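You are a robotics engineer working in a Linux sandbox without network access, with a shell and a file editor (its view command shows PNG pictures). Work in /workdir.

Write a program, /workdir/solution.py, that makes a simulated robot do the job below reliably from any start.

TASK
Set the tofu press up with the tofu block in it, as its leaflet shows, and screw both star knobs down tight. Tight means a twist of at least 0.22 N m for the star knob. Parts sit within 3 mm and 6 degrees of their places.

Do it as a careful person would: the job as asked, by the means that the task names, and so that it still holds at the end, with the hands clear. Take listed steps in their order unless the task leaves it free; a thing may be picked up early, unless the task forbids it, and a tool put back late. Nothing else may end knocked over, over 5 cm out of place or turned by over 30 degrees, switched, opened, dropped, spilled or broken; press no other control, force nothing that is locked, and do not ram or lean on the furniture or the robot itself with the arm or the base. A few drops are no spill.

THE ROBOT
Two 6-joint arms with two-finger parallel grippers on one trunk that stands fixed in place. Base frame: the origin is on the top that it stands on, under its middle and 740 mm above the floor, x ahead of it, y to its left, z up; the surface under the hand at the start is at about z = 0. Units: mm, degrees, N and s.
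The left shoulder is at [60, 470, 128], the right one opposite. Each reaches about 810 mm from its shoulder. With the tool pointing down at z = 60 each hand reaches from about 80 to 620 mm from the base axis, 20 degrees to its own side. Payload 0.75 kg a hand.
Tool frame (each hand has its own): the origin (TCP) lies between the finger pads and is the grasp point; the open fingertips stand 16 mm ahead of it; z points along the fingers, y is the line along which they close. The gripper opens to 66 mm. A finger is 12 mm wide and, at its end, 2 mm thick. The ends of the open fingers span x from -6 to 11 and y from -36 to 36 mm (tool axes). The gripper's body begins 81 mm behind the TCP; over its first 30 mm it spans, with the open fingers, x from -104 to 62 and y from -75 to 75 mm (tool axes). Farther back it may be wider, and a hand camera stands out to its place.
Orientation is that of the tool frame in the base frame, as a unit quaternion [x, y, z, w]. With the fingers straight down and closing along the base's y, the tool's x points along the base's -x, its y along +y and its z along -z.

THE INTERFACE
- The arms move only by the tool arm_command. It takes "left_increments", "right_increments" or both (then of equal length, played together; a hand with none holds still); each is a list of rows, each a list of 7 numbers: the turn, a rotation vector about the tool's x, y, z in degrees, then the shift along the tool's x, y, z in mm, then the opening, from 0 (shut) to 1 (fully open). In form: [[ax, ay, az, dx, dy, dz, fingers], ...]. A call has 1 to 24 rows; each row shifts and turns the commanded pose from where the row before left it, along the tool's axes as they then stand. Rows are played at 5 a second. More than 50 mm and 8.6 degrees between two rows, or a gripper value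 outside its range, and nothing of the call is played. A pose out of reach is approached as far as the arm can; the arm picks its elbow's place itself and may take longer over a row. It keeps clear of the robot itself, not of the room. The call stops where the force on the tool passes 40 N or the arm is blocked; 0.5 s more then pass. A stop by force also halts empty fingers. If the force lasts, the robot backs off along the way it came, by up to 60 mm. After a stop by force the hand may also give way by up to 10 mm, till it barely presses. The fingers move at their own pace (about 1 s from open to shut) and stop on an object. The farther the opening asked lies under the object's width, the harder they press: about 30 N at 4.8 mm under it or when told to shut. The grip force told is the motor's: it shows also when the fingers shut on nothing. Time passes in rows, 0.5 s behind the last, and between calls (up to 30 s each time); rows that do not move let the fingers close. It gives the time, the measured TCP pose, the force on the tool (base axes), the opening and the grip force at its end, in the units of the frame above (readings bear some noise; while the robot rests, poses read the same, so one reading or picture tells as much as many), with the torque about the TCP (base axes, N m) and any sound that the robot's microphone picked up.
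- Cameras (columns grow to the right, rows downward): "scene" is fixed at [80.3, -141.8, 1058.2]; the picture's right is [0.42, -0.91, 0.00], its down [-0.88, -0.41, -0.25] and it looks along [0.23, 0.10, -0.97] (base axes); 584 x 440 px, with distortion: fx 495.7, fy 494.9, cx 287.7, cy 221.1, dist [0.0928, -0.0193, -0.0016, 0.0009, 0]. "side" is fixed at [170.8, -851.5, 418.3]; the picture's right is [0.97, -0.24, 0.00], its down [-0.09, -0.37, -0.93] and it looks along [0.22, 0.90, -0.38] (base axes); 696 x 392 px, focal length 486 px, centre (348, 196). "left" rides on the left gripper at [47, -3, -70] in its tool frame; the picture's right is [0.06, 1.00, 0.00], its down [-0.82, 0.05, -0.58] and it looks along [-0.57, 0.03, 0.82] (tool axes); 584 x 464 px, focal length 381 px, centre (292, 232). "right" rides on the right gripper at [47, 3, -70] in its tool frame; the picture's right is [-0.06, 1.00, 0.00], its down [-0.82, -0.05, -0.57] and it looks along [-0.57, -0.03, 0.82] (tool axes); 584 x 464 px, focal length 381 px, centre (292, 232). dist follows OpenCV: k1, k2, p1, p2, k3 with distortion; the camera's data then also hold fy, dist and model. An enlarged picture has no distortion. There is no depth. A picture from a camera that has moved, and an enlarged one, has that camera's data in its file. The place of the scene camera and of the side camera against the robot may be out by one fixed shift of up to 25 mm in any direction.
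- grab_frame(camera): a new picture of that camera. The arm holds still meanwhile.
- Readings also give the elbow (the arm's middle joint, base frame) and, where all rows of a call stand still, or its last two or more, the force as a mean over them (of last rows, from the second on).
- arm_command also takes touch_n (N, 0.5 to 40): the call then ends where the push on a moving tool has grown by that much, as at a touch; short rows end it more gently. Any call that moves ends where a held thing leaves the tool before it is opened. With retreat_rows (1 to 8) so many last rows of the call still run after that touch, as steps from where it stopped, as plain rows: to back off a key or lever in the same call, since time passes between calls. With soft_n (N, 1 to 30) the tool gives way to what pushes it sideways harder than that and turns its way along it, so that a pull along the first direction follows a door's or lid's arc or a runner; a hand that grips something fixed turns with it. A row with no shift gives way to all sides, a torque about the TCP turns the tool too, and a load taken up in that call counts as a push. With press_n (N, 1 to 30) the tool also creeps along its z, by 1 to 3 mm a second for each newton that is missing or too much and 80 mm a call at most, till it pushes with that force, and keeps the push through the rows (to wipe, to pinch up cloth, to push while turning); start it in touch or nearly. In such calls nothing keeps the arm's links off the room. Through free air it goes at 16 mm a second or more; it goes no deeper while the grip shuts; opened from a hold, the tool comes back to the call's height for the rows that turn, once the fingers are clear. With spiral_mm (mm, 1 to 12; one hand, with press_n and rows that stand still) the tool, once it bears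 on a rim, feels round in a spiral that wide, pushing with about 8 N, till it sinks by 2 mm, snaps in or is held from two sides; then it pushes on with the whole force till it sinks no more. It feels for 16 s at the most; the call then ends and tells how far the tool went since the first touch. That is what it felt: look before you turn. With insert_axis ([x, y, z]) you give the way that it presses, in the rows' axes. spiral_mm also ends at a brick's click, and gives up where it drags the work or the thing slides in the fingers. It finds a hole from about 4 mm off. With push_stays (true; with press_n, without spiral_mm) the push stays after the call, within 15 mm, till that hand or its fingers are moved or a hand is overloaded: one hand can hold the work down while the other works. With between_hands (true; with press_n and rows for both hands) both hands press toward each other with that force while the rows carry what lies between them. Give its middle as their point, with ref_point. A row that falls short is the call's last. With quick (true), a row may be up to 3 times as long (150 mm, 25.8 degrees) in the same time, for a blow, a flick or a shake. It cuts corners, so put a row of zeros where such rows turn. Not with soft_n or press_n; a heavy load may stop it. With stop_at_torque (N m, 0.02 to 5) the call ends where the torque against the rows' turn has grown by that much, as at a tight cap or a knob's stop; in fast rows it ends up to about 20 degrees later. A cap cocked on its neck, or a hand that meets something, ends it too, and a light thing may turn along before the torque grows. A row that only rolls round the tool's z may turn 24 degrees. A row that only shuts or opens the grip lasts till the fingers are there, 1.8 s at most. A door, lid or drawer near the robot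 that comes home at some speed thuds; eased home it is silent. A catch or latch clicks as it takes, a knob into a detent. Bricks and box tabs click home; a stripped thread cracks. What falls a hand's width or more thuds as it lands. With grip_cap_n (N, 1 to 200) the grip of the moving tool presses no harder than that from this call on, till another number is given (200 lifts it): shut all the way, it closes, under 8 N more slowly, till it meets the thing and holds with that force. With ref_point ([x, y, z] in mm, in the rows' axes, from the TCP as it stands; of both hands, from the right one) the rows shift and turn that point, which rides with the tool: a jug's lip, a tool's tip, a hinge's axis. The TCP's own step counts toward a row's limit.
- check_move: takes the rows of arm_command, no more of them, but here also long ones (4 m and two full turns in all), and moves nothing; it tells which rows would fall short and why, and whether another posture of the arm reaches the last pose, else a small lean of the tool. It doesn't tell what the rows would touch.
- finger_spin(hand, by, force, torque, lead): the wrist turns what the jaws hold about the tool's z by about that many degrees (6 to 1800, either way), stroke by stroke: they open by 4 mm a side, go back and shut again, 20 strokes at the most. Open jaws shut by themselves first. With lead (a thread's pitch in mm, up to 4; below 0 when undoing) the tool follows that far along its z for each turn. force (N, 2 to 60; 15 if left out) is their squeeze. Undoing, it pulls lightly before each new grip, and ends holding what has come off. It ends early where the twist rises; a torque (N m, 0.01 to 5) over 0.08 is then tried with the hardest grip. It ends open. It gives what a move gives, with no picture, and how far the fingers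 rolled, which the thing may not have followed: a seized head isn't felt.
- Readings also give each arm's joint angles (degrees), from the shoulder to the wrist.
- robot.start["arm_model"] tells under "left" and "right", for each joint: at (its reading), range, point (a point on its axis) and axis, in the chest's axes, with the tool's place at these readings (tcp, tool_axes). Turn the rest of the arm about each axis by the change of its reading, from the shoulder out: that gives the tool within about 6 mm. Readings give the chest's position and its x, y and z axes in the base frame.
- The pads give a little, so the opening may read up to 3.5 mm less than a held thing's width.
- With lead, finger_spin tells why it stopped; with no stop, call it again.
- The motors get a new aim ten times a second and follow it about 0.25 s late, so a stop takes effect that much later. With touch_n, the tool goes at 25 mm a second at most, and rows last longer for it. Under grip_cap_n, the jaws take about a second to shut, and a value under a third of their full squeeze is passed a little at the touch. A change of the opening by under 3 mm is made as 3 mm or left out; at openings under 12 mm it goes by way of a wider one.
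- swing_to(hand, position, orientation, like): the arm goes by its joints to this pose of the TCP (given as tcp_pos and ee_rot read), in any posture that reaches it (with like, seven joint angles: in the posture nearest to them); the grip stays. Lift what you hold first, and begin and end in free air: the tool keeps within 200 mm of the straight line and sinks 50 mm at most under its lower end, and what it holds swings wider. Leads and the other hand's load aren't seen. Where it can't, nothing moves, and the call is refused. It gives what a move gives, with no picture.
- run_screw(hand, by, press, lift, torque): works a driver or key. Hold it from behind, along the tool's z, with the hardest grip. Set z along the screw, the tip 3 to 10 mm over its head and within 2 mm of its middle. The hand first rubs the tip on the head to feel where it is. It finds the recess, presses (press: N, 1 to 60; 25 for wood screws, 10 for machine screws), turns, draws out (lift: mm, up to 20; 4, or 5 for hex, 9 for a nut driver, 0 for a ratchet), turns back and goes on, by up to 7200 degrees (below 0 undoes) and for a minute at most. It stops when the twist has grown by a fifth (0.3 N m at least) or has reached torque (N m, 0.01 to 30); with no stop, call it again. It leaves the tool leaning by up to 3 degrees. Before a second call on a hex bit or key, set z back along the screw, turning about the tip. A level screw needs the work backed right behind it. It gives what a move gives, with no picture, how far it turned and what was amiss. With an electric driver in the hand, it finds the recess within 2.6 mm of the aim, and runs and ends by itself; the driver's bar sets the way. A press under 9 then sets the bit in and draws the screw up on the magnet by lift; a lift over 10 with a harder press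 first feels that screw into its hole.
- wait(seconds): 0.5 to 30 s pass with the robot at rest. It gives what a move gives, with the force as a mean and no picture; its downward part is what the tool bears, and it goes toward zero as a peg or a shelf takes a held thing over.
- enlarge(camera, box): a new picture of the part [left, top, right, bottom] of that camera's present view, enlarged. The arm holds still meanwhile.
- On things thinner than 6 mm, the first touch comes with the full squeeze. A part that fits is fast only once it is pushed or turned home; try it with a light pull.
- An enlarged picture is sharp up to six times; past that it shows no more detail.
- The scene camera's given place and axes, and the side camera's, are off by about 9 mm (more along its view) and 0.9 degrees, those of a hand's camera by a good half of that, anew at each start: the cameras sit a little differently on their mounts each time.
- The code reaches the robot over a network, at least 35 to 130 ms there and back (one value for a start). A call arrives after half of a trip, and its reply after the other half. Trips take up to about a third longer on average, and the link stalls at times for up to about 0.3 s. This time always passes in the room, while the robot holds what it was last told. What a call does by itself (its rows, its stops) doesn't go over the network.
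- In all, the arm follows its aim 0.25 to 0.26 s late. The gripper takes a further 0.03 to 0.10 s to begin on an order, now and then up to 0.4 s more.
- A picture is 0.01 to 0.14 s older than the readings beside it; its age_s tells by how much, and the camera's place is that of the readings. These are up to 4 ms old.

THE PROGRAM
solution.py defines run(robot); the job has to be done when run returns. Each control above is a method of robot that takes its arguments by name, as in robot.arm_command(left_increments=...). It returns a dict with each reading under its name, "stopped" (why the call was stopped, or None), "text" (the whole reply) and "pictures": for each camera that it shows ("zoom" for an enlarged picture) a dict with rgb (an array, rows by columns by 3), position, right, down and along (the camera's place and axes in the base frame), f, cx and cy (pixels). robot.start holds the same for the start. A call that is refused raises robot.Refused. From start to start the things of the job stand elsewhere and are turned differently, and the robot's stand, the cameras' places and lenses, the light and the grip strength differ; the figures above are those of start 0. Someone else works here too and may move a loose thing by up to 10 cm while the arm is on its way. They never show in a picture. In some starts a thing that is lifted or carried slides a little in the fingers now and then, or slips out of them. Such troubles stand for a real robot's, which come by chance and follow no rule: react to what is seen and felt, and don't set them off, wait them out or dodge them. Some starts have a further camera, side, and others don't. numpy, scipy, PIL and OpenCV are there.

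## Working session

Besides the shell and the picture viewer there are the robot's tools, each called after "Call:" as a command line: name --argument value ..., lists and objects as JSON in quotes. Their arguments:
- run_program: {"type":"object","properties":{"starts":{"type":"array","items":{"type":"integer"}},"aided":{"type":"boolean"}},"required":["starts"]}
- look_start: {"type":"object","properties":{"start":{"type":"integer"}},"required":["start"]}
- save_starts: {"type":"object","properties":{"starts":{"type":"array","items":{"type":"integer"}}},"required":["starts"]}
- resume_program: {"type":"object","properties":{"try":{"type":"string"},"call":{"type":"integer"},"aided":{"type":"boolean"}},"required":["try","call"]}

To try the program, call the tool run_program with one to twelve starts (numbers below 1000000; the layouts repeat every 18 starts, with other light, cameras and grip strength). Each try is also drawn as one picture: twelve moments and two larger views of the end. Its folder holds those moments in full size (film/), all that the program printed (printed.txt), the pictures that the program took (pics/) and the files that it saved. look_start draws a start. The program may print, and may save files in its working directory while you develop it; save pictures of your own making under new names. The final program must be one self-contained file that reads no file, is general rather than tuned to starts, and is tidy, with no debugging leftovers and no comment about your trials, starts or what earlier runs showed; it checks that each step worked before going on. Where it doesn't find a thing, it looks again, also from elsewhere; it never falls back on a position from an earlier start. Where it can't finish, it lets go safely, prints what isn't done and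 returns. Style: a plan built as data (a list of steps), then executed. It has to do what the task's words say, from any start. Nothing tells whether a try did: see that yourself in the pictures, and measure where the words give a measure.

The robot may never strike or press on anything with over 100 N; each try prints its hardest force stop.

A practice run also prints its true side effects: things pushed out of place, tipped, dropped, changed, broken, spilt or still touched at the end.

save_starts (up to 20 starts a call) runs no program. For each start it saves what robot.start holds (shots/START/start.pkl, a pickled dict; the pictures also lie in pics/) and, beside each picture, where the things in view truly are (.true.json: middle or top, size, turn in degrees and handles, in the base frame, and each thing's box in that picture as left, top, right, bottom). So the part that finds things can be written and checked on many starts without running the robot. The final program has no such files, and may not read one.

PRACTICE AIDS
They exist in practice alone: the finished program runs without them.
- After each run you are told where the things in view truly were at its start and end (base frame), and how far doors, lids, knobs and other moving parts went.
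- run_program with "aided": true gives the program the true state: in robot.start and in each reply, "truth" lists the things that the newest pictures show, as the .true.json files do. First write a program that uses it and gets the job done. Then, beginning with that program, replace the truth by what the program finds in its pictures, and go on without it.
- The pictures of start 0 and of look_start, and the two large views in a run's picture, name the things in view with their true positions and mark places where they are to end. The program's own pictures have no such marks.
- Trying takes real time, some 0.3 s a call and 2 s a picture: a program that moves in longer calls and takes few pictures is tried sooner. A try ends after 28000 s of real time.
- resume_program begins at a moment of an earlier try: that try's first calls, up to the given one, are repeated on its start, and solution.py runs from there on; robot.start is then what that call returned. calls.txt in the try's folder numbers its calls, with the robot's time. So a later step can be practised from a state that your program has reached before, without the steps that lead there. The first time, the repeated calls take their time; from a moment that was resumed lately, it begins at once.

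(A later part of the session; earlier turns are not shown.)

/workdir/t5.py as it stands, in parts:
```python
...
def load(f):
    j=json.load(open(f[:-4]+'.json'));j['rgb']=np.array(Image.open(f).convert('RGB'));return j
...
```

Call:
run_program --starts '[61,62,63,64,66,67,70,71,74,78]' --aided true

```text
start 61: the program ran to its end; ended at 1473 s after 1253 calls; force stops 0; side effects: none; picture: runs/059_start61/film.png
truly, at the start (base frame, mm): press base middle [174.0, 41.0, 66.0], turned -94.0 degrees; drip pan middle [273.0, 316.0, 11.0], turned -89.0 degrees; draining grid middle [39.0, 274.0, 19.0], turned -88.0 degrees; tofu block middle [296.0, 503.0, 25.0], turned -100.0 degrees; pressing board middle [321.0, -139.0, 17.0], turned -91.0 degrees; steel collar middle [196.0, -221.0, 4.0], turned -57.0 degrees; spacer sleeve middle [301.0, -321.0, 12.0], turned 109.0 degrees; steel collar middle [61.0, -90.0, 4.0], turned 163.0 degrees; spacer sleeve middle [291.0, 143.0, 12.0], turned 121.0 degrees; star knob middle [202.0, -405.0, 11.0], turned -18.0 degrees; star knob middle [421.0, -249.0, 11.0], turned -74.0 degrees; tofu press leaflet middle [527.0, 63.0, 133.0], turned -91.0 degrees
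truly, at the end (base frame, mm): press base middle [174.0, 41.0, 66.0], turned -94.0 degrees; drip pan middle [174.0, 42.0, 31.0], turned -94.0 degrees; draining grid middle [174.0, 40.0, 43.0], turned -94.0 degrees; tofu block middle [174.0, 40.0, 53.0], turned 86.0 degrees; pressing board middle [173.0, 41.0, 91.0], turned -94.0 degrees; steel collar middle [166.0, -49.0, 92.0], turned -23.0 degrees; spacer sleeve middle [167.0, -49.0, 108.0], turned 157.0 degrees; steel collar middle [180.0, 131.0, 92.0], turned 115.0 degrees; spacer sleeve middle [180.0, 130.0, 108.0], turned 89.0 degrees; star knob middle [167.0, -48.0, 130.0], turned -2.0 degrees; star knob middle [180.0, 131.0, 130.0], turned -75.0 degrees; tofu dish middle [296.0, 503.0, 5.0], turned -100.0 degrees; juice glass middle [297.0, -740.0, 43.0], turned -90.0 degrees; salt pot middle [207.0, -740.0, 21.0], turned -90.0 degrees; light switch rocker middle [633.0, 500.0, 453.0], turned to 7.0 degrees (shut -7.0, open 7.0)
truly, parts that move: light switch rocker turns from -7 (shut) to 7 (open) degrees: 7 at the start, 7 to 7 on the way, 7 at the end

start 62: the program ran to its end; ended at 1254 s after 1068 calls; force stops 0; side effects: none; picture: runs/059_start62/film.png
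truly, at the start (base frame, mm): press base middle [335.0, 62.0, 66.0], turned -86.0 degrees; drip pan middle [376.0, 301.0, 11.0], turned -54.0 degrees; draining grid middle [154.0, 258.0, 19.0], turned -3.0 degrees; tofu block middle [392.0, 486.0, 25.0], turned -91.0 degrees; pressing board middle [508.0, -257.0, 17.0], turned 179.0 degrees; steel collar middle [205.0, 135.0, 4.0], turned 21.0 degrees; spacer sleeve middle [276.0, -262.0, 12.0], turned -111.0 degrees; steel collar middle [185.0, 67.0, 4.0], turned 135.0 degrees; spacer sleeve middle [301.0, -164.0, 12.0], turned 85.0 degrees; star knob middle [182.0, -150.0, 11.0], turned -116.0 degrees; star knob middle [361.0, -134.0, 11.0], turned 137.0 degrees; tofu press leaflet middle [621.0, 33.0, 133.0], turned -87.0 degrees
truly, at the end (base frame, mm): press base middle [334.0, 62.0, 66.0], turned -86.0 degrees; drip pan middle [335.0, 63.0, 31.0], turned -86.0 degrees; draining grid middle [334.0, 63.0, 43.0], turned -86.0 degrees; tofu block middle [334.0, 61.0, 53.0], turned 94.0 degrees; pressing board middle [334.0, 61.0, 91.0], turned 93.0 degrees; steel collar middle [329.0, 151.0, 92.0], turned -17.0 degrees; spacer sleeve middle [329.0, 151.0, 108.0], turned -58.0 degrees; steel collar middle [340.0, -29.0, 92.0], turned 127.0 degrees; spacer sleeve middle [339.0, -29.0, 108.0], turned 80.0 degrees; star knob middle [328.0, 152.0, 130.0], turned -80.0 degrees; star knob middle [340.0, -28.0, 130.0], turned 132.0 degrees; tofu dish middle [392.0, 486.0, 5.0], turned -91.0 degrees; salt pot middle [307.0, -740.0, 21.0], turned -90.0 degrees; juice glass middle [397.0, -740.0, 43.0], turned -90.0 degrees

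start 63: the program ran to its end; ended at 1462 s after 1163 calls; force stops 0; side effects: none; picture: runs/059_start63/film.png
truly, at the start (base frame, mm): press base middle [333.0, 94.0, 66.0], turned 93.0 degrees; drip pan middle [342.0, 300.0, 11.0], turned -90.0 degrees; draining grid middle [116.0, 195.0, 19.0], turned 64.0 degrees; tofu block middle [273.0, 468.0, 25.0], turned -97.0 degrees; pressing board middle [360.0, -215.0, 17.0], turned -96.0 degrees; steel collar middle [14.0, -196.0, 4.0], turned 104.0 degrees; spacer sleeve middle [239.0, -118.0, 12.0], turned 136.0 degrees; steel collar middle [209.0, -61.0, 4.0], turned 87.0 degrees; spacer sleeve middle [127.0, 80.0, 12.0], turned -124.0 degrees; star knob middle [264.0, -401.0, 11.0], turned -154.0 degrees; star knob middle [223.0, -285.0, 11.0], turned 42.0 degrees; tofu press leaflet middle [533.0, 49.0, 133.0], turned -90.0 degrees
truly, at the end (base frame, mm): press base middle [330.0, 94.0, 66.0], turned 92.0 degrees; drip pan middle [330.0, 93.0, 31.0], turned -88.0 degrees; draining grid middle [330.0, 94.0, 43.0], turned 92.0 degrees; tofu block middle [330.0, 93.0, 53.0], turned 92.0 degrees; pressing board middle [331.0, 93.0, 91.0], turned -88.0 degrees; steel collar middle [327.0, 184.0, 92.0], turned 156.0 degrees; spacer sleeve middle [334.0, 5.0, 108.0], turned 137.0 degrees; steel collar middle [334.0, 5.0, 92.0], turned 121.0 degrees; spacer sleeve middle [327.0, 184.0, 108.0], turned -107.0 degrees; star knob middle [334.0, 4.0, 130.0], turned -142.0 degrees; star knob middle [327.0, 184.0, 130.0], turned 104.0 degrees; tofu dish middle [273.0, 468.0, 5.0], turned -97.0 degrees; juice glass middle [297.0, -740.0, 43.0], turned -90.0 degrees; salt pot middle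 [207.0, -740.0, 21.0], turned -90.0 degrees; oil cruet middle [317.0, -840.0, 46.0], turned -90.0 degrees; pepper shaker middle [137.0, -840.0, 31.0], turned -90.0 degrees

start 64: the program ran to its end; ended at 1272 s after 1024 calls; force stops 0; side effects: tp tofu broken; picture: runs/059_start64/film.png
truly, at the start (base frame, mm): press base middle [223.0, 10.0, 66.0], turned 76.0 degrees; drip pan middle [277.0, 260.0, 11.0], turned 179.0 degrees; draining grid middle [74.0, 250.0, 19.0], turned 145.0 degrees; tofu block middle [269.0, 453.0, 25.0], turned -120.0 degrees; pressing board middle [399.0, -330.0, 17.0], turned -12.0 degrees; steel collar middle [199.0, -269.0, 4.0], turned 71.0 degrees; spacer sleeve middle [168.0, -316.0, 12.0], turned 62.0 degrees; steel collar middle [33.0, -185.0, 4.0], turned -155.0 degrees; spacer sleeve middle [88.0, -115.0, 12.0], turned 42.0 degrees; star knob middle [355.0, -88.0, 11.0], turned 87.0 degrees; star knob middle [206.0, -454.0, 11.0], turned 139.0 degrees; tofu dish middle [269.0, 453.0, 5.0], turned -120.0 degrees
truly, at the end (base frame, mm): press base middle [223.0, 11.0, 66.0], turned 77.0 degrees; drip pan middle [222.0, 11.0, 31.0], turned 76.0 degrees; draining grid middle [224.0, 10.0, 43.0], turned 77.0 degrees; tofu block middle [222.0, 11.0, 51.0], turned 77.0 degrees; pressing board middle [224.0, 12.0, 88.0], turned 77.0 degrees; steel collar middle [202.0, -76.0, 89.0], turned 95.0 degrees; spacer sleeve middle [202.0, -76.0, 105.0], turned 70.0 degrees; steel collar middle [243.0, 99.0, 89.0], turned 134.0 degrees; spacer sleeve middle [243.0, 99.0, 105.0], turned 26.0 degrees; star knob middle [243.0, 99.0, 130.0], turned 73.0 degrees; star knob middle [202.0, -76.0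, 130.0], turned 146.0 degrees; tofu dish middle [269.0, 453.0, 5.0], turned -120.0 degrees; juice glass middle [297.0, -790.0, 43.0], turned -90.0 degrees; salt pot middle [207.0, -790.0, 21.0], turned -90.0 degrees

start 66: the program ran to its end; ended at 1468 s after 1315 calls; force stops 0; side effects: none; picture: runs/059_start66/film.png
truly, at the start (base frame, mm): press base middle [373.0, -27.0, 66.0], turned 179.0 degrees; drip pan middle [408.0, 230.0, 11.0], turned -15.0 degrees; draining grid middle [163.0, 209.0, 19.0], turned -108.0 degrees; tofu block middle [248.0, 422.0, 25.0], turned -90.0 degrees; pressing board middle [258.0, -328.0, 17.0], turned 55.0 degrees; steel collar middle [423.0, -317.0, 4.0], turned 90.0 degrees; spacer sleeve middle [180.0, 64.0, 12.0], turned 35.0 degrees; steel collar middle [430.0, -173.0, 4.0], turned 19.0 degrees; spacer sleeve middle [230.0, -3.0, 12.0], turned -105.0 degrees; star knob middle [164.0, -16.0, 11.0], turned 110.0 degrees; star knob middle [214.0, -110.0, 11.0], turned -126.0 degrees; tofu press leaflet middle [622.0, 105.0, 133.0], turned -87.0 degrees; tofu dish middle [248.0, 422.0, 5.0], turned -90.0 degrees
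truly, at the end (base frame, mm): press base middle [375.0, -33.0, 66.0], turned 176.0 degrees; drip pan middle [375.0, -34.0, 31.0], turned -4.0 degrees; draining grid middle [375.0, -33.0, 43.0], turned 176.0 degrees; tofu block middle [376.0, -34.0, 53.0], turned 176.0 degrees; pressing board middle [375.0, -33.0, 91.0], turned -4.0 degrees; steel collar middle [285.0, -27.0, 92.0], turned 128.0 degrees; spacer sleeve middle [464.0, -39.0, 108.0], turned 18.0 degrees; steel collar middle [464.0, -40.0, 92.0], turned -13.0 degrees; spacer sleeve middle [286.0, -27.0, 108.0], turned -154.0 degrees; star knob middle [465.0, -40.0, 130.0], turned 83.0 degrees; star knob middle [285.0, -27.0, 130.0], turned -111.0 degrees; tofu dish middle [248.0, 422.0, 5.0], turned -90.0 degrees; salt pot middle [307.0, -790.0, 21.0], turned -90.0 degrees; juice glass middle [397.0, -790.0, 43.0], turned -90.0 degrees

start 67: the program ran to its end; ended at 1269 s after 1080 calls; force stops 0; side effects: none; picture: runs/059_start67/film.png
truly, at the start (base frame, mm): press base middle [286.0, 25.0, 66.0], turned -7.0 degrees; drip pan middle [382.0, 229.0, 11.0], turned -120.0 degrees; draining grid middle [229.0, 364.0, 19.0], turned 81.0 degrees; tofu block middle [379.0, 446.0, 25.0], turned -80.0 degrees; pressing board middle [526.0, -348.0, 17.0], turned 168.0 degrees; steel collar middle [327.0, -389.0, 4.0], turned 176.0 degrees; spacer sleeve middle [209.0, -262.0, 12.0], turned 149.0 degrees; steel collar middle [122.0, -252.0, 4.0], turned 111.0 degrees; spacer sleeve middle [185.0, -176.0, 12.0], turned 20.0 degrees; star knob middle [283.0, -156.0, 11.0], turned -25.0 degrees; star knob middle [376.0, -225.0, 11.0], turned -11.0 degrees; tofu press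 leaflet middle [600.0, 92.0, 133.0], turned -91.0 degrees; tofu dish middle [379.0, 446.0, 5.0], turned -80.0 degrees
truly, at the end (base frame, mm): press base middle [289.0, 31.0, 66.0], turned -4.0 degrees; drip pan middle [289.0, 31.0, 31.0], turned -3.0 degrees; draining grid middle [290.0, 31.0, 43.0], turned -3.0 degrees; tofu block middle [290.0, 31.0, 53.0], turned -4.0 degrees; pressing board middle [289.0, 32.0, 91.0], turned 177.0 degrees; steel collar middle [379.0, 26.0, 92.0], turned -88.0 degrees; spacer sleeve middle [200.0, 37.0, 108.0], turned -165.0 degrees; steel collar middle [200.0, 37.0, 92.0], turned 118.0 degrees; spacer sleeve middle [378.0, 26.0, 108.0], turned -39.0 degrees; star knob middle [200.0, 36.0, 130.0], turned 11.0 degrees; star knob middle [379.0, 25.0, 130.0], turned 41.0 degrees; tofu dish middle [379.0, 446.0, 5.0], turned -80.0 degrees; salt pot middle [307.0, -790.0, 21.0], turned -90.0 degrees

start 70: the program ran to its end; ended at 1493 s after 1256 calls; force stops 0; side effects: none; picture: runs/059_start70/film.png
truly, at the start (base frame, mm): press base middle [241.0, 85.0, 66.0], turned -2.0 degrees; drip pan middle [327.0, 327.0, 11.0], turned -110.0 degrees; draining grid middle [41.0, 269.0, 19.0], turned -89.0 degrees; tofu block middle [225.0, 506.0, 25.0], turned -95.0 degrees; pressing board middle [322.0, -228.0, 17.0], turned -92.0 degrees; steel collar middle [84.0, -66.0, 4.0], turned 81.0 degrees; spacer sleeve middle [219.0, -195.0, 12.0], turned 67.0 degrees; steel collar middle [483.0, -279.0, 4.0], turned 70.0 degrees; spacer sleeve middle [313.0, -37.0, 12.0], turned 122.0 degrees; star knob middle [172.0, -141.0, 11.0], turned -152.0 degrees; star knob middle [28.0, -267.0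, 11.0], turned 97.0 degrees; tofu press leaflet middle [520.0, 42.0, 133.0], turned -89.0 degrees
truly, at the end (base frame, mm): press base middle [240.0, 88.0, 66.0], turned -2.0 degrees; drip pan middle [241.0, 89.0, 31.0], turned -1.0 degrees; draining grid middle [239.0, 92.0, 43.0], turned -2.0 degrees; tofu block middle [240.0, 89.0, 53.0], turned 178.0 degrees; pressing board middle [240.0, 88.0, 91.0], turned -1.0 degrees; steel collar middle [330.0, 85.0, 92.0], turned -156.0 degrees; spacer sleeve middle [151.0, 90.0, 108.0], turned 56.0 degrees; steel collar middle [151.0, 90.0, 92.0], turned 126.0 degrees; spacer sleeve middle [329.0, 85.0, 108.0], turned 118.0 degrees; star knob middle [330.0, 85.0, 130.0], turned -174.0 degrees; star knob middle [150.0, 91.0, 130.0], turned 11.0 degrees; tofu dish middle [225.0, 505.0, 5.0], turned -95.0 degrees; salt pot middle [207.0, -740.0, 21.0], turned -90.0 degrees; oil cruet middle [317.0, -840.0, 46.0], turned -90.0 degrees

start 71: the program ran to its end; ended at 1317 s after 1094 calls; force stops 0; side effects: none; picture: runs/059_start71/film.png
truly, at the start (base frame, mm): press base middle [259.0, 63.0, 66.0], turned -102.0 degrees; drip pan middle [378.0, 320.0, 11.0], turned -83.0 degrees; draining grid middle [136.0, 286.0, 19.0], turned 105.0 degrees; tofu block middle [269.0, 482.0, 25.0], turned -93.0 degrees; pressing board middle [414.0, -257.0, 17.0], turned 20.0 degrees; steel collar middle [391.0, 194.0, 4.0], turned 145.0 degrees; spacer sleeve middle [325.0, -426.0, 12.0], turned -127.0 degrees; steel collar middle [70.0, -253.0, 4.0], turned -120.0 degrees; spacer sleeve middle [419.0, 82.0, 12.0], turned -175.0 degrees; star knob middle [311.0, -120.0, 11.0], turned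 -144.0 degrees; star knob middle [239.0, -215.0, 11.0], turned 53.0 degrees; tofu press leaflet middle [576.0, 65.0, 133.0], turned -90.0 degrees
truly, at the end (base frame, mm): press base middle [259.0, 63.0, 66.0], turned -101.0 degrees; drip pan middle [259.0, 64.0, 31.0], turned -101.0 degrees; draining grid middle [259.0, 64.0, 43.0], turned 79.0 degrees; tofu block middle [258.0, 65.0, 53.0], turned 79.0 degrees; pressing board middle [259.0, 63.0, 91.0], turned 79.0 degrees; steel collar middle [277.0, 152.0, 92.0], turned 105.0 degrees; spacer sleeve middle [241.0, -24.0, 108.0], turned -47.0 degrees; steel collar middle [242.0, -25.0, 92.0], turned -140.0 degrees; spacer sleeve middle [277.0, 151.0, 108.0], turned -173.0 degrees; star knob middle [276.0, 152.0, 130.0], turned -96.0 degrees; star knob middle [241.0, -25.0, 130.0], turned 91.0 degrees; tofu dish middle [269.0, 482.0, 5.0], turned -93.0 degrees; salt pot middle [257.0, -740.0, 21.0], turned -90.0 degrees; juice glass middle [347.0, -740.0, 43.0], turned -90.0 degrees; pepper shaker middle [187.0, -840.0, 31.0], turned -90.0 degrees; oil cruet middle [367.0, -840.0, 46.0], turned -90.0 degrees

start 74: the program ran to its end; ended at 1457 s after 1221 calls; force stops 0; side effects: none; picture: runs/059_start74/film.png
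truly, at the start (base frame, mm): press base middle [406.0, -10.0, 66.0], turned -70.0 degrees; drip pan middle [427.0, 209.0, 11.0], turned 16.0 degrees; draining grid middle [210.0, 263.0, 19.0], turned -44.0 degrees; tofu block middle [341.0, 453.0, 25.0], turned -67.0 degrees; pressing board middle [421.0, -331.0, 17.0], turned -7.0 degrees; steel collar middle [178.0, 84.0, 4.0], turned 143.0 degrees; spacer sleeve middle [222.0, -177.0, 12.0], turned -22.0 degrees; steel collar middle [246.0, -29.0, 4.0], turned 5.0 degrees; spacer sleeve middle [287.0, -180.0, 12.0], turned 23.0 degrees; star knob middle [53.0, -219.0, 11.0], turned -8.0 degrees; star knob middle [117.0, -95.0, 11.0], turned 94.0 degrees; tofu press leaflet middle [626.0, 15.0, 133.0], turned -90.0 degrees; tofu dish middle [341.0, 453.0, 5.0], turned -67.0 degrees
truly, at the end (base frame, mm): press base middle [405.0, -10.0, 66.0], turned -70.0 degrees; drip pan middle [405.0, -11.0, 31.0], turned -70.0 degrees; draining grid middle [405.0, -11.0, 43.0], turned 110.0 degrees; tofu block middle [405.0, -9.0, 53.0], turned -71.0 degrees; pressing board middle [406.0, -9.0, 91.0], turned 109.0 degrees; steel collar middle [375.0, 75.0, 92.0], turned 158.0 degrees; spacer sleeve middle [376.0, 75.0, 108.0], turned 19.0 degrees; steel collar middle [436.0, -94.0, 92.0], turned -2.0 degrees; spacer sleeve middle [436.0, -94.0, 108.0], turned -2.0 degrees; star knob middle [375.0, 75.0, 130.0], turned -56.0 degrees; star knob middle [435.0, -95.0, 130.0], turned 46.0 degrees; tofu dish middle [341.0, 453.0, 5.0], turned -67.0 degrees; salt pot middle [307.0, -790.0, 21.0], turned -90.0 degrees
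truly, parts that move: light switch rocker turns from -7 (shut) to 7 (open) degrees: 7 at the start, 7 to 7 on the way, 7 at the end

start 78: the program ran to its end; ended at 1218 s after 1040 calls; force stops 0; side effects: none; picture: runs/059_start78/film.png
truly, at the start (base frame, mm): press base middle [297.0, -48.0, 66.0], turned -13.0 degrees; drip pan middle [397.0, 185.0, 11.0], turned -176.0 degrees; draining grid middle [200.0, 155.0, 19.0], turned -39.0 degrees; tofu block middle [339.0, 407.0, 25.0], turned -79.0 degrees; pressing board middle [427.0, -333.0, 17.0], turned -74.0 degrees; steel collar middle [531.0, -331.0, 4.0], turned -117.0 degrees; spacer sleeve middle [380.0, -168.0, 12.0], turned 85.0 degrees; steel collar middle [129.0, -114.0, 4.0], turned 4.0 degrees; spacer sleeve middle [188.0, -187.0, 12.0], turned -56.0 degrees; star knob middle [280.0, -272.0, 11.0], turned -69.0 degrees; star knob middle [217.0, -401.0, 11.0], turned -49.0 degrees; tofu press leaflet middle [620.0, 2.0, 133.0], turned -88.0 degrees
truly, at the end (base frame, mm): press base middle [297.0, -50.0, 66.0], turned -13.0 degrees; drip pan middle [297.0, -51.0, 31.0], turned 166.0 degrees; draining grid middle [298.0, -50.0, 43.0], turned -13.0 degrees; tofu block middle [298.0, -49.0, 53.0], turned -13.0 degrees; pressing board middle [297.0, -49.0, 91.0], turned 167.0 degrees; steel collar middle [384.0, -71.0, 92.0], turned -112.0 degrees; spacer sleeve middle [384.0, -71.0, 108.0], turned 92.0 degrees; steel collar middle [210.0, -29.0, 92.0], turned 12.0 degrees; spacer sleeve middle [210.0, -29.0, 108.0], turned -31.0 degrees; star knob middle [385.0, -71.0, 130.0], turned -74.0 degrees; star knob middle [210.0, -29.0, 130.0], turned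 -10.0 degrees; tofu dish middle [339.0, 407.0, 5.0], turned -79.0 degrees; salt pot middle [307.0, -840.0, 21.0], turned -90.0 degrees; juice glass middle [397.0, -840.0, 43.0], turned -90.0 degrees
```

```bash
cd /workdir; python3 ev.py 059 | cut -c1-330; cat > drift.py <<'E'
"""drift.py RUN: when the grid and the tofu moved against the base (world axes), and the tofu's height."""
import sys,re,numpy as np
d='runs/'+sys.argv[1];steps=[(int(l.split()[-3]),l.split()[2]) for l in open(d+'/fits.txt') if l.startswith('# ==')]
last=None;cur=None;out=[]
for l in open(d+'/moves.txt'):
    n=int(l.split()[0]);st=[s for c,s in steps if c<n][-1];t={k:np.array([int(v) for v in p.split(',')]) for k,p in re.findall(r'([a-z]{3})(-?\d+,-?\d+,-?\d+)',l.split('|')[-1])}
    if int(st)<3 or not {'bas','gri','blo'}<=set(t) or abs(t['blo']-t['bas'])[:2].max()>15 or t['blo'][2]>55: continue
    now=tuple((t['gri']-t['bas'])[:2])+tuple((t['blo']-t['bas'])[:2])
    if st!=cur or last is None or max(abs(np.array(now)-last))>=(2 if len(sys.argv)<3 else 1):
        if last is None or now!=last: out.append(f'{st}@{n}:g{now[0]},{now[1]} t{now[2]},{now[3]}')
        last=now;cur=st
print(sys.argv[1],' | '.join(out))
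E
python3 drift.py 059_start70 1 | cut -c1-900; grep "grip tofu\|hold tofu" runs/059_start6[234]/fits.txt | cut -c1-150
```

```text
059_start61 DONE calls 1250 home 3 felt 0 | 1:drip pan does not sit right; 2:left hand met something on its way down
059_start62 DONE calls 1065 home 3 felt 0 | 4:pressing board is not where it was
059_start63 DONE calls 1160 home 3 felt 1 | 4:pressing board slipped out of fingers
059_start64 DONE [block 1.0 dz-1.6 y0 t0] [board 1.4 dz-2.6 y0 t0] [collar 1.0 dz-2.6 y0 t0] [sleeve 1.0 dz-2.6 y0 t0] [collar 0.4 dz-2.6 y0 t0] [sleeve 0.4 dz-2.6 y0 t0] calls 1021 home 3 felt 1 | 
059_start66 DONE calls 1312 home 3 felt 1 | 
059_start67 DONE calls 1077 home 2 felt 0 | 
059_start70 DONE [grid 4.1 dz0.4 y0 t0] calls 1253 home 3 felt 0 | 3:tofu block does not sit right
059_start71 DONE [block 2.2 dz0.4 y0 t0] calls 1091 home 3 felt 0 | 11:star knob is not where it was
059_start74 DONE calls 1218 home 2 felt 0 | 3:tofu block does not sit right
059_start78 DONE calls 1037 home 1 felt 0 | 
059_start70 3@223:g0,1 t-4,0 | 3@226:g0,1 t-5,3 | 3@227:g0,1 t-4,2 | 3@228:g0,1 t-2,1 | 3@235:g0,1 t-2,-1 | 3@286:g0,1 t-2,0 | 3@289:g0,1 t-3,0 | 3@323:g-1,3 t-1,0 | 3@324:g-1,3 t0,1 | 3@325:g-2,4 t-1,1 | 3@326:g-2,4 t0,1 | 3@327:g-2,4 t-1,1 | 3@328:g-2,4 t-1,0 | 3@329:g-2,4 t0,0 | 3@330:g-2,4 t1,-1 | 3@332:g-2,4 t0,0 | 3@333:g-2,4 t0,1 | 4@378:g-1,4 t0,1 | 4@510:g-2,4 t0,1 | 9@796:g-1,4 t0,1 | 10@859:g-1,3 t0,1 | 10@860:g-1,4 t0,1 | 10@915:g-2,4 t-1,1 | 11@966:g-1,4 t0,1 | 12@1085:g-2,3 t0,1 | 14@1240:g-2,4 t0,1 | 14@1242:g-1,4 t0,1
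runs/059_start62/fits.txt:# hold tofu block left 0.63 [ 0.  0. 15.] 0.0 lean 0  
runs/059_start62/fits.txt:#   grip tofu block 46.4 6.6 [-0.31 -0.11 30.66] [1.8 0.5 4.5]
runs/059_start63/fits.txt:# hold tofu block left 0.57 [ 0.  0. 15.] 0.0 lean 0  
runs/059_start63/fits.txt:#   grip tofu block 46.1 7.8 [ 0.08 -1.04 30.45] [-0.2  0.   4.2]
runs/059_start64/fits.txt:# hold tofu block left 0.46 [ 0.  0. 15.] 0.0 lean 0  
runs/059_start64/fits.txt:#   grip tofu block 46.3 7.8 [ 0.33 -0.41 30.59] [0.3 0.9 1.5]
```

```bash
cd /workdir && python3 -c "
import json;t=json.load(open('runs/059_start64/end.json'));t=t['things'] if isinstance(t,dict) else t
print([x for x in t if 'tofu b' in x['name']])"; grep "NOTE release\|CONFIRM [tp]\|NOTE home\|felt\|  then\|NOTE press\|== [345]" runs/059_start64/fits.txt | sed 's/np.float64(\(-\?[0-9]*\.[0-9]\)[0-9e-]*)/\1/g; s/  */ /g; s/sle[0-9]* //g' | cut -c1-110 | head -24; cat > mv <<'E'
#!/bin/bash
# mv RUN from to: compact moves
awk -v a=$2 -v b=$3 '$1>=a && $1<=b' runs/$1/moves.txt | sed 's/  */ /g; s/\[ /[/g; s/ \]/]/g; s/ r \[[^]]*\]//; s/ j \[[^]]*\]//; s/ \[\] / /; s/rows //; s/bas[^ ]* //; s/pan[^ ]* //; s/ f[0-9]* / /' | cut -c1-${4:-170}
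E
chmod +x mv; grep -n "blo[0-9-]*,[0-9-]*,5[12] " runs/059_start64/moves.txt | head -3 | cut -c1-20
```

```text
[{'name': 'tofu block', 'centre': [222.0, 11.0, 51.0], 'size': [98.0, 56.0, 42.0], 'yaw': 77.0, 'tilt': 0, 'foot_top_z': [30.0, 72.0]}]
# NOTE release [-0.35 -0.21 -0.01 -0.08 0.34 3.15] [-0.3 -0.7 -1.3]
# NOTE release [0.21 0.07 0.26 0.3 0.32 1.31] [-0.1 -0.9 -0.2]
# == 3 put the tofu on the grid call 166 cpu 16
# NOTE release [ 0.3 0.04 0.01 -0.34 -0.14 2.78] [ 0.1 -0.9 -1.5]
# CONFIRM tofu block 2 [0.52 0.04 0.39 0.52] [-0.15 0.29]
# == 4 put the pressing board on the rods call 224 cpu 19
# then [ 0.64 57.72 0.2 0.29] [ 1.1 1.7 11.8]
# felt [0.11 0.66 0.48 1. ] [1.3 2.7 2.4] boa74 kno0 kno0
# NOTE home {1: 0.2, -1: -0.5} [ 0.15 -0.64] [-3.2 -8.1 3. ] boa74 kno0 kno0
# NOTE home {1: 0.9, -1: -0.4} [-0.47 0.92] [-0.1 0.2 -2.6] boa74 kno0 kno0
# NOTE home {1: 0.2, -1: -3.8} [-0.45 -0.39] [ -4.7 -14.9 10.7] boa74 kno0 kno0
# CONFIRM pressing board 2 [0.71 0.2 0.1 0.04] [ 0.24 -0.51]
# == 5 put a steel collar on the first rod call 350 cpu 23
# then [ 0.52 41.25 0. 0.36] [-0.3 0.2 0.3]
# then [ 0.63 38.9 0. 0.23] [ 0.6 -0.1 0.6]
# then [ 0.6 30.78 0. 0.24] [-2.6 1. 0.2]
# then [ 0.99 29.88 0. 0.28] [1.4 2. 0.9]
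# then [ 0.5 -0.91 0. 0.15] [-1.3 3.4 9. ]
# then [ 0.76 -0.61 0. 0.07] [-0.3 -3.3 5.1]
# NOTE press {1: -0.2, -1: 11.5} [ 3.18 0.45 -8. ] [-0.6 0.7 8.5] boa61 kno121 kno121
# NOTE press {1: 4.4, -1: 5.1} [-1.35 -1.05 -8.42] [ 0. -1.1 2.6] boa68 kno120 kno121
314:505 f177 l rows 
315:506 f177 l rows 
578:866 f273 r rows 
```

```bash
cd /workdir && ./kt 059_start64 150 | sed -n '/== 13/,$p' | sed 's/stopped in row.*pose is/STOP/' | cut -c1-330; ./mv 059_start64 846 880 120 | grep " r "; grep -h "NOTE press" runs/05[159]*/fits.txt | sed 's/np.float64(\(-\?[0-9]*\.[0-9]\)[0-9e-]*)/\1/g; s/.*{1: //; s/-1: //; s/}.*//' | tr '\n' ';'
```

```text
# == 13 screw the first knob tight call 851 cpu 50
press {1: -0.2, -1: 11.5} [3.18 0.45 -8.] [-0.6 0.7 8.5] boa61 kno121 kno121
# stroke left 144.0 lean -0.0
after [0.21 -2.69 -0.04] [0. 0.7 5.]  T144 F -0.04  o4.0 z121.1 [220.86 12.06] 76.9 boa63 kno121 kno121 open [-0.01 -3.5 -1.26] [0.4 -2.1 1.9]
after [0.21 -2.02 -0.36] [-0.6 1.6 5.9]  T143 F -0.02  o6.2 z120.5 [221.21 11.95] 76.8 boa63 kno120 kno121 open [0.97 -3.64 -1.62] [0.9 -2.1 1.2]
after [-0.16 0.53 -1.14] [-1.7 1.2 3.8]  T143 F -0.05  o5.3 z120.7 [221.22 11.59] 76.8 boa63 kno120 kno121 open [0.52 -0.18 -1.37] [0.7 -1.2 1.2]
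after [-0.12 -0.3 -0.19] [0. 0.5 1.3] STOP now the measured one (35.5 -0.04)(35.5 -0.17)(35.5 -0.45)(35.5 -0.67)T10 True -0.67  o2.5 z120.1 [221.27 11.6] 76.9 boa65 kno120 kno121 open [-0.13 -0.19 -0.35] [0.1 -0.7 -0.3]
(36.4 -0.3)(36.2 -0.49)tight True 119.19 boa71 kno120 kno121
# == 14 screw the second knob tight call 949 cpu 57
press {1: 4.4, -1: 5.1} [-1.35 -1.05 -8.42] [0. -1.1 2.6] boa68 kno120 kno121
# stroke right 216.0 lean 6.0
after [0.37 -0.63 -0.93] [-0.4 -2.9 2.4]  T216 F -0.04  o1.7 z121.5 [220.51 11.12] 76.8 boa66 kno120 kno121 open [-0.92 -0.83 -4.86] [0.9 0.6 -0.4]
after [-0.84 -0.37 -1.71] [-0.6 -0.9 5.2] STOP now the measured o (35.3 0.1)(35.3 -0.24)(35.3 -0.32)(35.3 -0.38)(35.3 -0.4)(35.3 -0.39)(35.5 -0.46)(35.5 -0.67)T222 True -0.67  o2.7 z120.7 [220.4 11.04] 76.8 boa66 kno120 kno120 open [-1.42 -0.79 -1.43] [-0.4 -3.5 -1.]
(35.8 -0.32)(35.8 -0.61)tight True 119.28 boa71 kno120 kno120
# == 15 take the hands away call 1021 cpu 64
846 r 5 d [1.1 -0.7 -0.] -> [198.5 -77.8 143.7] F [1.8 3.5 1.2] gap 56.3 | gri224,10,43 blo222,11,53 boa224,12,91
849 r 3 d [0. 0. 0.] -> [198.4 -77.9 143.6] F [0.4 2.9 0.6] gap 56.3 | gri224,10,43 blo222,11,53 boa224,12,91
850 r 6 d [0.2 0.9 45.] -> [197.1 -79.2 181.1] F [0.1 1.1 -2.6] gap 56.3 | gri224,10,43 blo222,11,53 boa224,12,91
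851 r 3 d [0. 0. 0.] ['grip_cap_n'] -> [197.6 -78.6 182.7] F [-0.2 1. -2.1] gap 66.1 | gri224,10,43 blo222,11,53 boa224,
852 r 3 d [0. 0. 0.] -> [197.3 -79.1 183.7] F [1.1 3. -1.1] gap 0.0 | gri224,10,43 blo222,11,53 boa224,12,91
853 r 11 d [-13.3 51.8 -27.6] -> [208.6 -22. 168.5] F [-0.1 0.1 0.6] gap 0.0 | gri224,10,43 blo222,11,53 boa224,12,91
854 r 2 d [-0.6 -1.7 -13.] -> [208.7 -23.7 156.] F [-0.1 0.8 1.5] gap 0.0 | gri224,10,43 blo222,11,53 boa224,12,91
858 r 3 d [-0.2 0. -19.6] -> [207.2 -23.7 135.4] F [-0.7 0.2 1.4] gap 0.0 | gri224,10,43 blo222,11,53 boa224,12,91
859 r 2 d [1.6 -0.6 -10.1] -> [208.2 -23.6 125.8] F [-1.7 0.7 1.2] gap 0.0 | gri224,10,43 blo222,11,53 boa224,12,91
860 r 1 d [0.6 -0.7 -5.5] -> [208.5 -23.9 120.5] F [-0.2 0.1 1.3] gap 0.0 | gri224,10,43 blo222,11,53 boa224,12,91
861 r 1 d [0.3 -0.4 -2.1] -> [209.5 -24.8 117.4] F [-0.6 0. 2.] gap 0.0 | gri224,10,43 blo222,11,53 boa224,12,91
862 r 2 d [0. -0. -1.5] -> [209.8 -25.1 116.1] F [-0.4 0.5 1.9] gap 0.0 | gri224,10,43 blo222,11,53 boa224,12,91
864 r 2 d [0. -0. -1.5] -> [209.7 -25.5 115.3] F [-0.2 0.9 0.4] gap 0.0 | gri224,10,43 blo222,11,53 boa224,12,91
866 r 2 d [0. -0. -1.5] -> [209.9 -25.2 113.9] F [0. 0.7 1.6] gap 0.0 | gri224,10,43 blo222,10,52 boa224,11,90
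868 r 2 d [0. -0. -1.5] -> [210.1 -24.6 113.1] F [-1.3 -0.8 2.6] gap 0.0 | gri224,10,43 blo222,10,52 boa224,11,90
870 r 2 d [0. -0. -1.5] -> [210.3 -24.5 112.2] F [-0.6 -0.8 3.1] gap 0.0 | gri224,10,43 blo222,11,51 boa224,11,89
872 r 2 d [0. -0. -1.5] -> [210.3 -24.2 111.3] F [0.1 0.4 4.5] gap 0.0 | gri224,10,43 blo222,11,51 boa224,11,88
874 r 2 d [0. -0. -1.5] -> [210.5 -23.8 110.3] F [0. 0.2 4.1] gap 0.0 | gri224,10,43 blo222,11,50 boa224,11,88
876 r 2 d [0. -0. -1.5] -> [210.5 -23.8 109.9] F [-0.6 0.2 5.5] gap 0.0 | gri224,10,43 blo222,11,50 boa224,11,87
878 r 2 d [0. -0. -1.5] -> [210.7 -23.5 109.4] F [0.3 -0.4 5.4] gap 0.0 | gri224,10,43 blo222,11,50 boa224,11,87
880 r 2 d [0. -0. -1.5] -> [211.2 -23.2 108.8] F [-0.1 0.9 6.8] gap 0.0 | gri224,10,43 blo222,11,49 boa224,11,86
4.2, 3.1;4.4, 4.8;5.4, 4.9;4.7, 4.2;4.1, 4.8;4.4, 5.2;4.9, 5.2;4.3, 4.6;4.3, 5.2;4.7, 4.1;4.0, 4.4;4.5, 4.0;5.6, 5.6;4.3, 3.2;3.8, 4.3;4.3, 4.3;5.0, 4.9;4.5, 4.4;4.8, 5.2;5.0, 5.7;4.2, 3.5;4.1, 4.7;4.5, 4.1;4.7, 4.8;4.4, 3.8;5.3, 4.6;5.0, 4.7;5.1, 4.9;4.7, 4.5;4.6, 4.4;4.5, 4.3;4.0, 4.6;4.9, 4.2;4.5, 4.9;4.3, 3.8;4.1, 4.4;4.8, 4.0;4.2, 4.2;5.6, 5.2;4.5, 4.7;4.5, 4.0;4.5, 4.2;3.2, 4.3;5.1, 4.7;4.4, 4.8;4.5, 4.1;5.1, 5.6;5.7, 5.4;4.5, 5.0;4.4, 3.8;4.2, 5.2;-0.2, 11.5;4.4, 5.1;4.4, 5.2;4.7, 4.5;4.3, 4.6;3.9, 4.3;4.2, 4.6;4.6, 4.8;4.2, 3.7;5.0, 5.6;4.2, 3.6;4.1, 4.9;4.5, 4.5;3.7, 4.4;
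```

```bash
cd /workdir && python3 - <<'E'
import glob,re
for d in sorted(glob.glob('runs/05[159]*')):
    t=re.sub(r'np.float64\(([^)]*)\)',r'\1',open(d+'/fits.txt').read())
    H=re.findall(r'NOTE home \{1: ([-\d.e]+), -1: ([-\d.e]+)\} \[([^\]]*)\] \[([^\]]*)\]',t)
    C=re.findall(r'CONFIRM pressing board \d \[([^\]]*)\] \[([^\]]*)\]',t)
    if H and min(float(H[-1][0]),float(H[-1][1]))<=0.7:
        print(d[5:],' | '.join('%.1f %.1f @%s F%s'%(float(a),float(b),','.join('%.1f'%float(v) for v in p.split()),','.join('%.0f'%float(v) for v in f.split())) for a,b,p,f in H),'C',' '.join(C[-1][1].split()))
E
grep -n "base ok" runs/059_start64/fits.txt | sed -n '3,9p' | cut -c1-60
```

```text
051_start39 -1.1 -1.0 @1.5,-0.6 F-0,1,11 | -1.1 -0.8 @1.5,-0.2 F3,4,-0 | -0.7 -1.0 @-0.6,-0.8 F-1,-0,0 C 0.18 0.29
051_start40 -1.1 -0.5 @-0.4,0.7 F-1,-0,2 | -0.9 -0.7 @-0.8,1.4 F6,5,7 | -0.7 -0.5 @-0.5,0.8 F2,1,6 C -0.71 -0.74
051_start48 -1.1 -0.9 @0.4,1.2 F2,4,9 | -1.1 -0.7 @0.9,1.2 F4,4,9 | -0.9 2.8 @-0.6,0.6 F-1,-0,1 C 0.26 -0.15
055_start55 1.3 -0.6 @-0.6,0.3 F1,0,0 | -1.1 -0.8 @-1.4,1.1 F3,3,11 | -1.0 -0.9 @-0.8,1.1 F2,2,0 C 0.95 -0.54
055_start58 -1.4 -1.8 @-1.7,0.2 F3,2,10 | -1.7 -1.9 @-1.9,0.2 F0,-0,9 | -1.9 -1.7 @-0.1,0.2 F-2,-4,10 C 0.12 0.2
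059_start61 9.1 -2.8 @-0.7,-0.0 F-1,-6,7 | 4.8 0.6 @0.2,-0.7 F-0,-0,5 | 0.1 1.3 @0.3,0.4 F1,5,-0 C 0.06 0.06
059_start62 -0.2 0.2 @-0.6,0.1 F1,0,2 | 0.7 -0.1 @-0.9,0.4 F0,1,1 | -0.9 -1.0 @-0.8,0.3 F3,4,-1 C -1. -0.07
059_start63 -1.7 -1.5 @-1.1,0.7 F-1,-2,3 | -1.7 1.4 @0.4,0.6 F-2,-3,3 | -1.6 -1.6 @-1.5,-0.3 F-2,-4,5 C 1.02 -0.09
059_start64 0.2 -0.5 @0.1,-0.6 F-3,-8,3 | 1.0 -0.5 @-0.5,0.9 F-0,0,-3 | 0.3 -3.9 @-0.5,-0.4 F-5,-15,11 C 0.24 -0.51
059_start66 -0.7 -0.2 @0.8,0.7 F-0,-1,5 | -0.3 -0.2 @0.9,0.6 F1,2,6 | 1.3 -0.2 @1.1,-0.1 F2,1,0 C 0.42 -0.3
059_start70 -0.3 -0.5 @0.8,-1.0 F-1,-1,8 | -0.0 -0.1 @0.2,-0.2 F-1,1,1 | -0.2 -0.5 @0.5,-0.9 F1,0,4 C -0.47 0.56
059_start71 4.2 -1.3 @0.4,-0.6 F2,6,4 | -1.5 -0.9 @-0.8,-0.3 F-1,-4,-1 | -0.8 -0.9 @1.3,-0.2 F1,4,10 C -0.21 -0.06
47:fit028 left base ok sh 0.94 n 408 sur 0.3 rot [-0.06 -0.0
48:fit029 left base ok sh 0.86 n 691 sur 1.1 rot [ 0.17  0.3
49:fit030 left base ok sh 0.92 n 572 sur 0.5 rot [-0.05  0.0
50:fit031 left base ok sh 0.83 n 731 sur 1.0 rot [-0.17 -0.0
51:fit032 left base ok sh 0.79 n 775 sur 0.2 rot [-0.04 -0.0
52:fit033 right base ok sh 0.74 n 443 sur 0.6 rot [-0.37  0.
53:fit034 right base ok sh 0.75 n 444 sur 0.7 rot [-0.14  0.
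```

```bash
cd /workdir && ./mv 059_start70 306 334 150 | sed 's/ gap [0-9.]*//; s/ boa.*//'; ./mv 059_start70 214 236 150 | sed 's/ gap [0-9.]*//; s/ boa.*//'; grep "NOTE release\|CONFIRM tofu" runs/059_start70/fits.txt | tail -4; grep -h "  turned" runs/059*/fits.txt | grep -o "boa[0-9]*" | sort | uniq -c | tr '\n' ' '
```

```text
306 r 24 d [-256.8 297.4 -12.5] -> [328.2 -48.9 179.7] F [-3.7 -3.4 -1.1] | gri240,88,43 blo239,85,96
310 l 1 d [2.4 0.5 -5.8] -> [242.7 88.1 98.2] F [-2.3 4.1 -3.7] | gri240,88,43 blo240,87,86
311 l 1 d [0.8 -1.4 2.5] -> [242.6 86.2 100.5] F [-2. 3.9 -2.7] | gri240,88,43 blo240,85,89
312 l 1 d [0.9 -0. 0.9] -> [244.2 86.9 100.8] F [-1.8 3.2 -3.] | gri240,88,43 blo241,86,89
316 l 2 d [-0.2 -1. -7.8] -> [245.7 84. 95.8] F [-0.4 0.4 -1.3] | gri240,88,43 blo243,83,84
317 l 2 d [-1.8 2. -10.8] -> [245.3 84.3 87.8] F [0.7 0. -0.6] | gri240,88,43 blo242,83,76
318 l 2 d [-1.5 1.7 -10.8] -> [243.1 85.7 77.] F [0.8 -0.2 -0.9] | gri240,88,43 blo240,85,65
319 l 1 d [0.7 0.3 -5.] -> [243.3 85.6 73.] F [0.6 -1.2 -1.] | gri240,88,43 blo240,85,61
323 l 1 d [0.5 0.5 -6.2] -> [242.9 86.3 67.] F [-0.3 -1. -0.8] | gri240,88,43 blo240,85,55
324 l 1 d [0.6 -0.1 -0.2] -> [243.6 87.1 64.7] F [-0.3 1.2 0.4] | gri240,88,43 blo241,86,53
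325 l 1 d [0.1 -0.7 1.4] -> [243.3 87.6 64.8] F [-1.6 3.9 0.3] | gri239,89,43 blo240,86,53
326 l 1 d [0.3 -1. 1.4] -> [243.6 87.1 64.9] F [-1.2 3. -1.1] | gri239,89,43 blo241,86,53
327 l 1 d [0.1 -0.7 1.3] -> [243.2 86.9 64.9] F [-1.7 2.7 -1.5] | gri239,89,43 blo240,86,53
328 l 1 d [0.4 -0.6 1.3] -> [243.3 86.6 65.] F [-0.7 1.3 -2.4] | gri239,89,43 blo240,85,53
329 l 1 d [0.3 -0.4 1.2] -> [243.6 85.6 65.] F [0. 0.4 -2.] | gri239,89,43 blo241,85,53
330 l 1 d [0.1 0.3 1.2] -> [244.6 85.3 65.] F [1.2 -2.2 -2.4] | gri239,89,43 blo242,84,53
331 l 1 d [-0.6 0.5 1.2] -> [244.4 85.3 65.1] F [1. -1.4 -3.5] | gri239,89,43 blo242,84,53
332 l 1 d [-0.4 0.5 1.2] -> [243.8 86.7 65.2] F [0.9 -0.6 -4.] | gri239,89,43 blo241,85,54
333 l 1 d [-0. -0.4 1.1] -> [243.7 86.9 65.2] F [2.5 -4.4 -3.2] | gri239,89,43 blo241,86,54
334 l 1 d [0. -0.6 1.1] -> [243.5 87.2 65.2] F [1.7 -2. -4.] | gri239,89,43 blo241,86,54
216 l 2 d [-0.1 1. -9.2] -> [246. 83. 111.3] F [0.6 -0.5 0.1] | gri241,86,43 blo240,81,87
217 l 2 d [-1.6 3.4 -12.5] -> [244.5 86.1 99.4] F [0.2 -1.3 -0.5] | gri241,86,43 blo238,85,74
218 l 2 d [-0.2 0.3 -8.6] -> [244.5 86.8 91.5] F [-0.5 -0.5 0.1] | gri241,86,43 blo238,85,67
219 l 1 d [-0.3 -0.4 -5.6] -> [244.2 86. 85.2] F [0.3 -0.6 -1.7] | gri241,86,43 blo238,84,60
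223 l 1 d [0.4 0.5 -3.1] -> [243.5 86.8 78.2] F [2.2 -2.4 1.6] | gri241,86,43 blo237,85,53
224 l 1 d [0.7 -0.2 2.8] -> [243.4 86.7 78.2] F [0.3 -2. -0.4] | gri241,86,43 blo237,85,53
225 l 1 d [0.8 -0.2 2.8] -> [243.4 87. 78.3] F [0.4 -3.9 -2.8] | gri241,86,43 blo237,85,53
226 l 1 d [0.8 -0.4 2.7] -> [242.7 89. 78.9] F [0.3 0. -3.9] | gri241,86,43 blo236,88,54
227 l 1 d [1.3 -1.8 2.3] -> [243.2 88.6 79.2] F [0.2 0.7 -3.7] | gri241,86,43 blo237,87,54
228 l 1 d [0.9 -1.5 2.1] -> [244.9 87.2 79.5] F [-0.6 -1.7 -4.4] | gri241,86,43 blo239,86,55
229 l 1 d [-0.3 -0.5 1.9] -> [246. 86. 81.6] F [0.7 0. -4.6] | gri241,86,43 blo240,84,57
230 l 1 d [-1. 0.3 0.4] -> [245.7 85.7 81.8] F [0.7 -0.8 -5.5] | gri241,86,43 blo240,84,57
231 l 1 d [-0.8 0.5 0.3] -> [245.9 85.4 83.8] F [2.6 -3.8 -4.1] | gri241,86,43 blo240,84,59
232 l 1 d [-1. 0.7 -1.1] -> [246. 85.3 84.1] F [4. -5. -2.7] | gri241,86,43 blo240,83,59
233 l 1 d [-1. 0.8 -1.3] -> [245.8 85.4 84.] F [1.7 -3.9 -2.9] | gri241,86,43 blo240,84,59
234 l 1 d [-0.9 0.7 -1.3] -> [244.6 85.9 83.7] F [1.4 -2. -4.1] | gri241,86,43 blo239,84,59
235 l 3 d [0. 0. 0.] -> [244.2 86.1 83.9] F [3. -5.3 -0.2] | gri241,86,43 blo239,84,53
236 l 6 d [0.7 -0.7 44.8] -> [242.1 87.8 125.3] F [0.8 -0.2 -2.1] | gri241,86,43 blo239,84,53
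#   NOTE release [-0.16 -0.3  -0.23  0.06 -0.51  3.3 ] [ 1.4 -2.  -4.1]
# CONFIRM tofu block 4 [2.22 0.26 0.07 1.05] [-1.47 -1.58]
#   NOTE release [ 0.35  0.14 -0.11 -0.26  1.11  0.22] [ 1.7 -2.  -4. ]
# CONFIRM tofu block 2 [ 1.25 -0.06  0.3   1.2 ] [-0.51  1.32]
      3 boa63       1 boa65       4 boa66      30 boa67      10 boa68       7 boa69       1 boa70     190 boa74 
```

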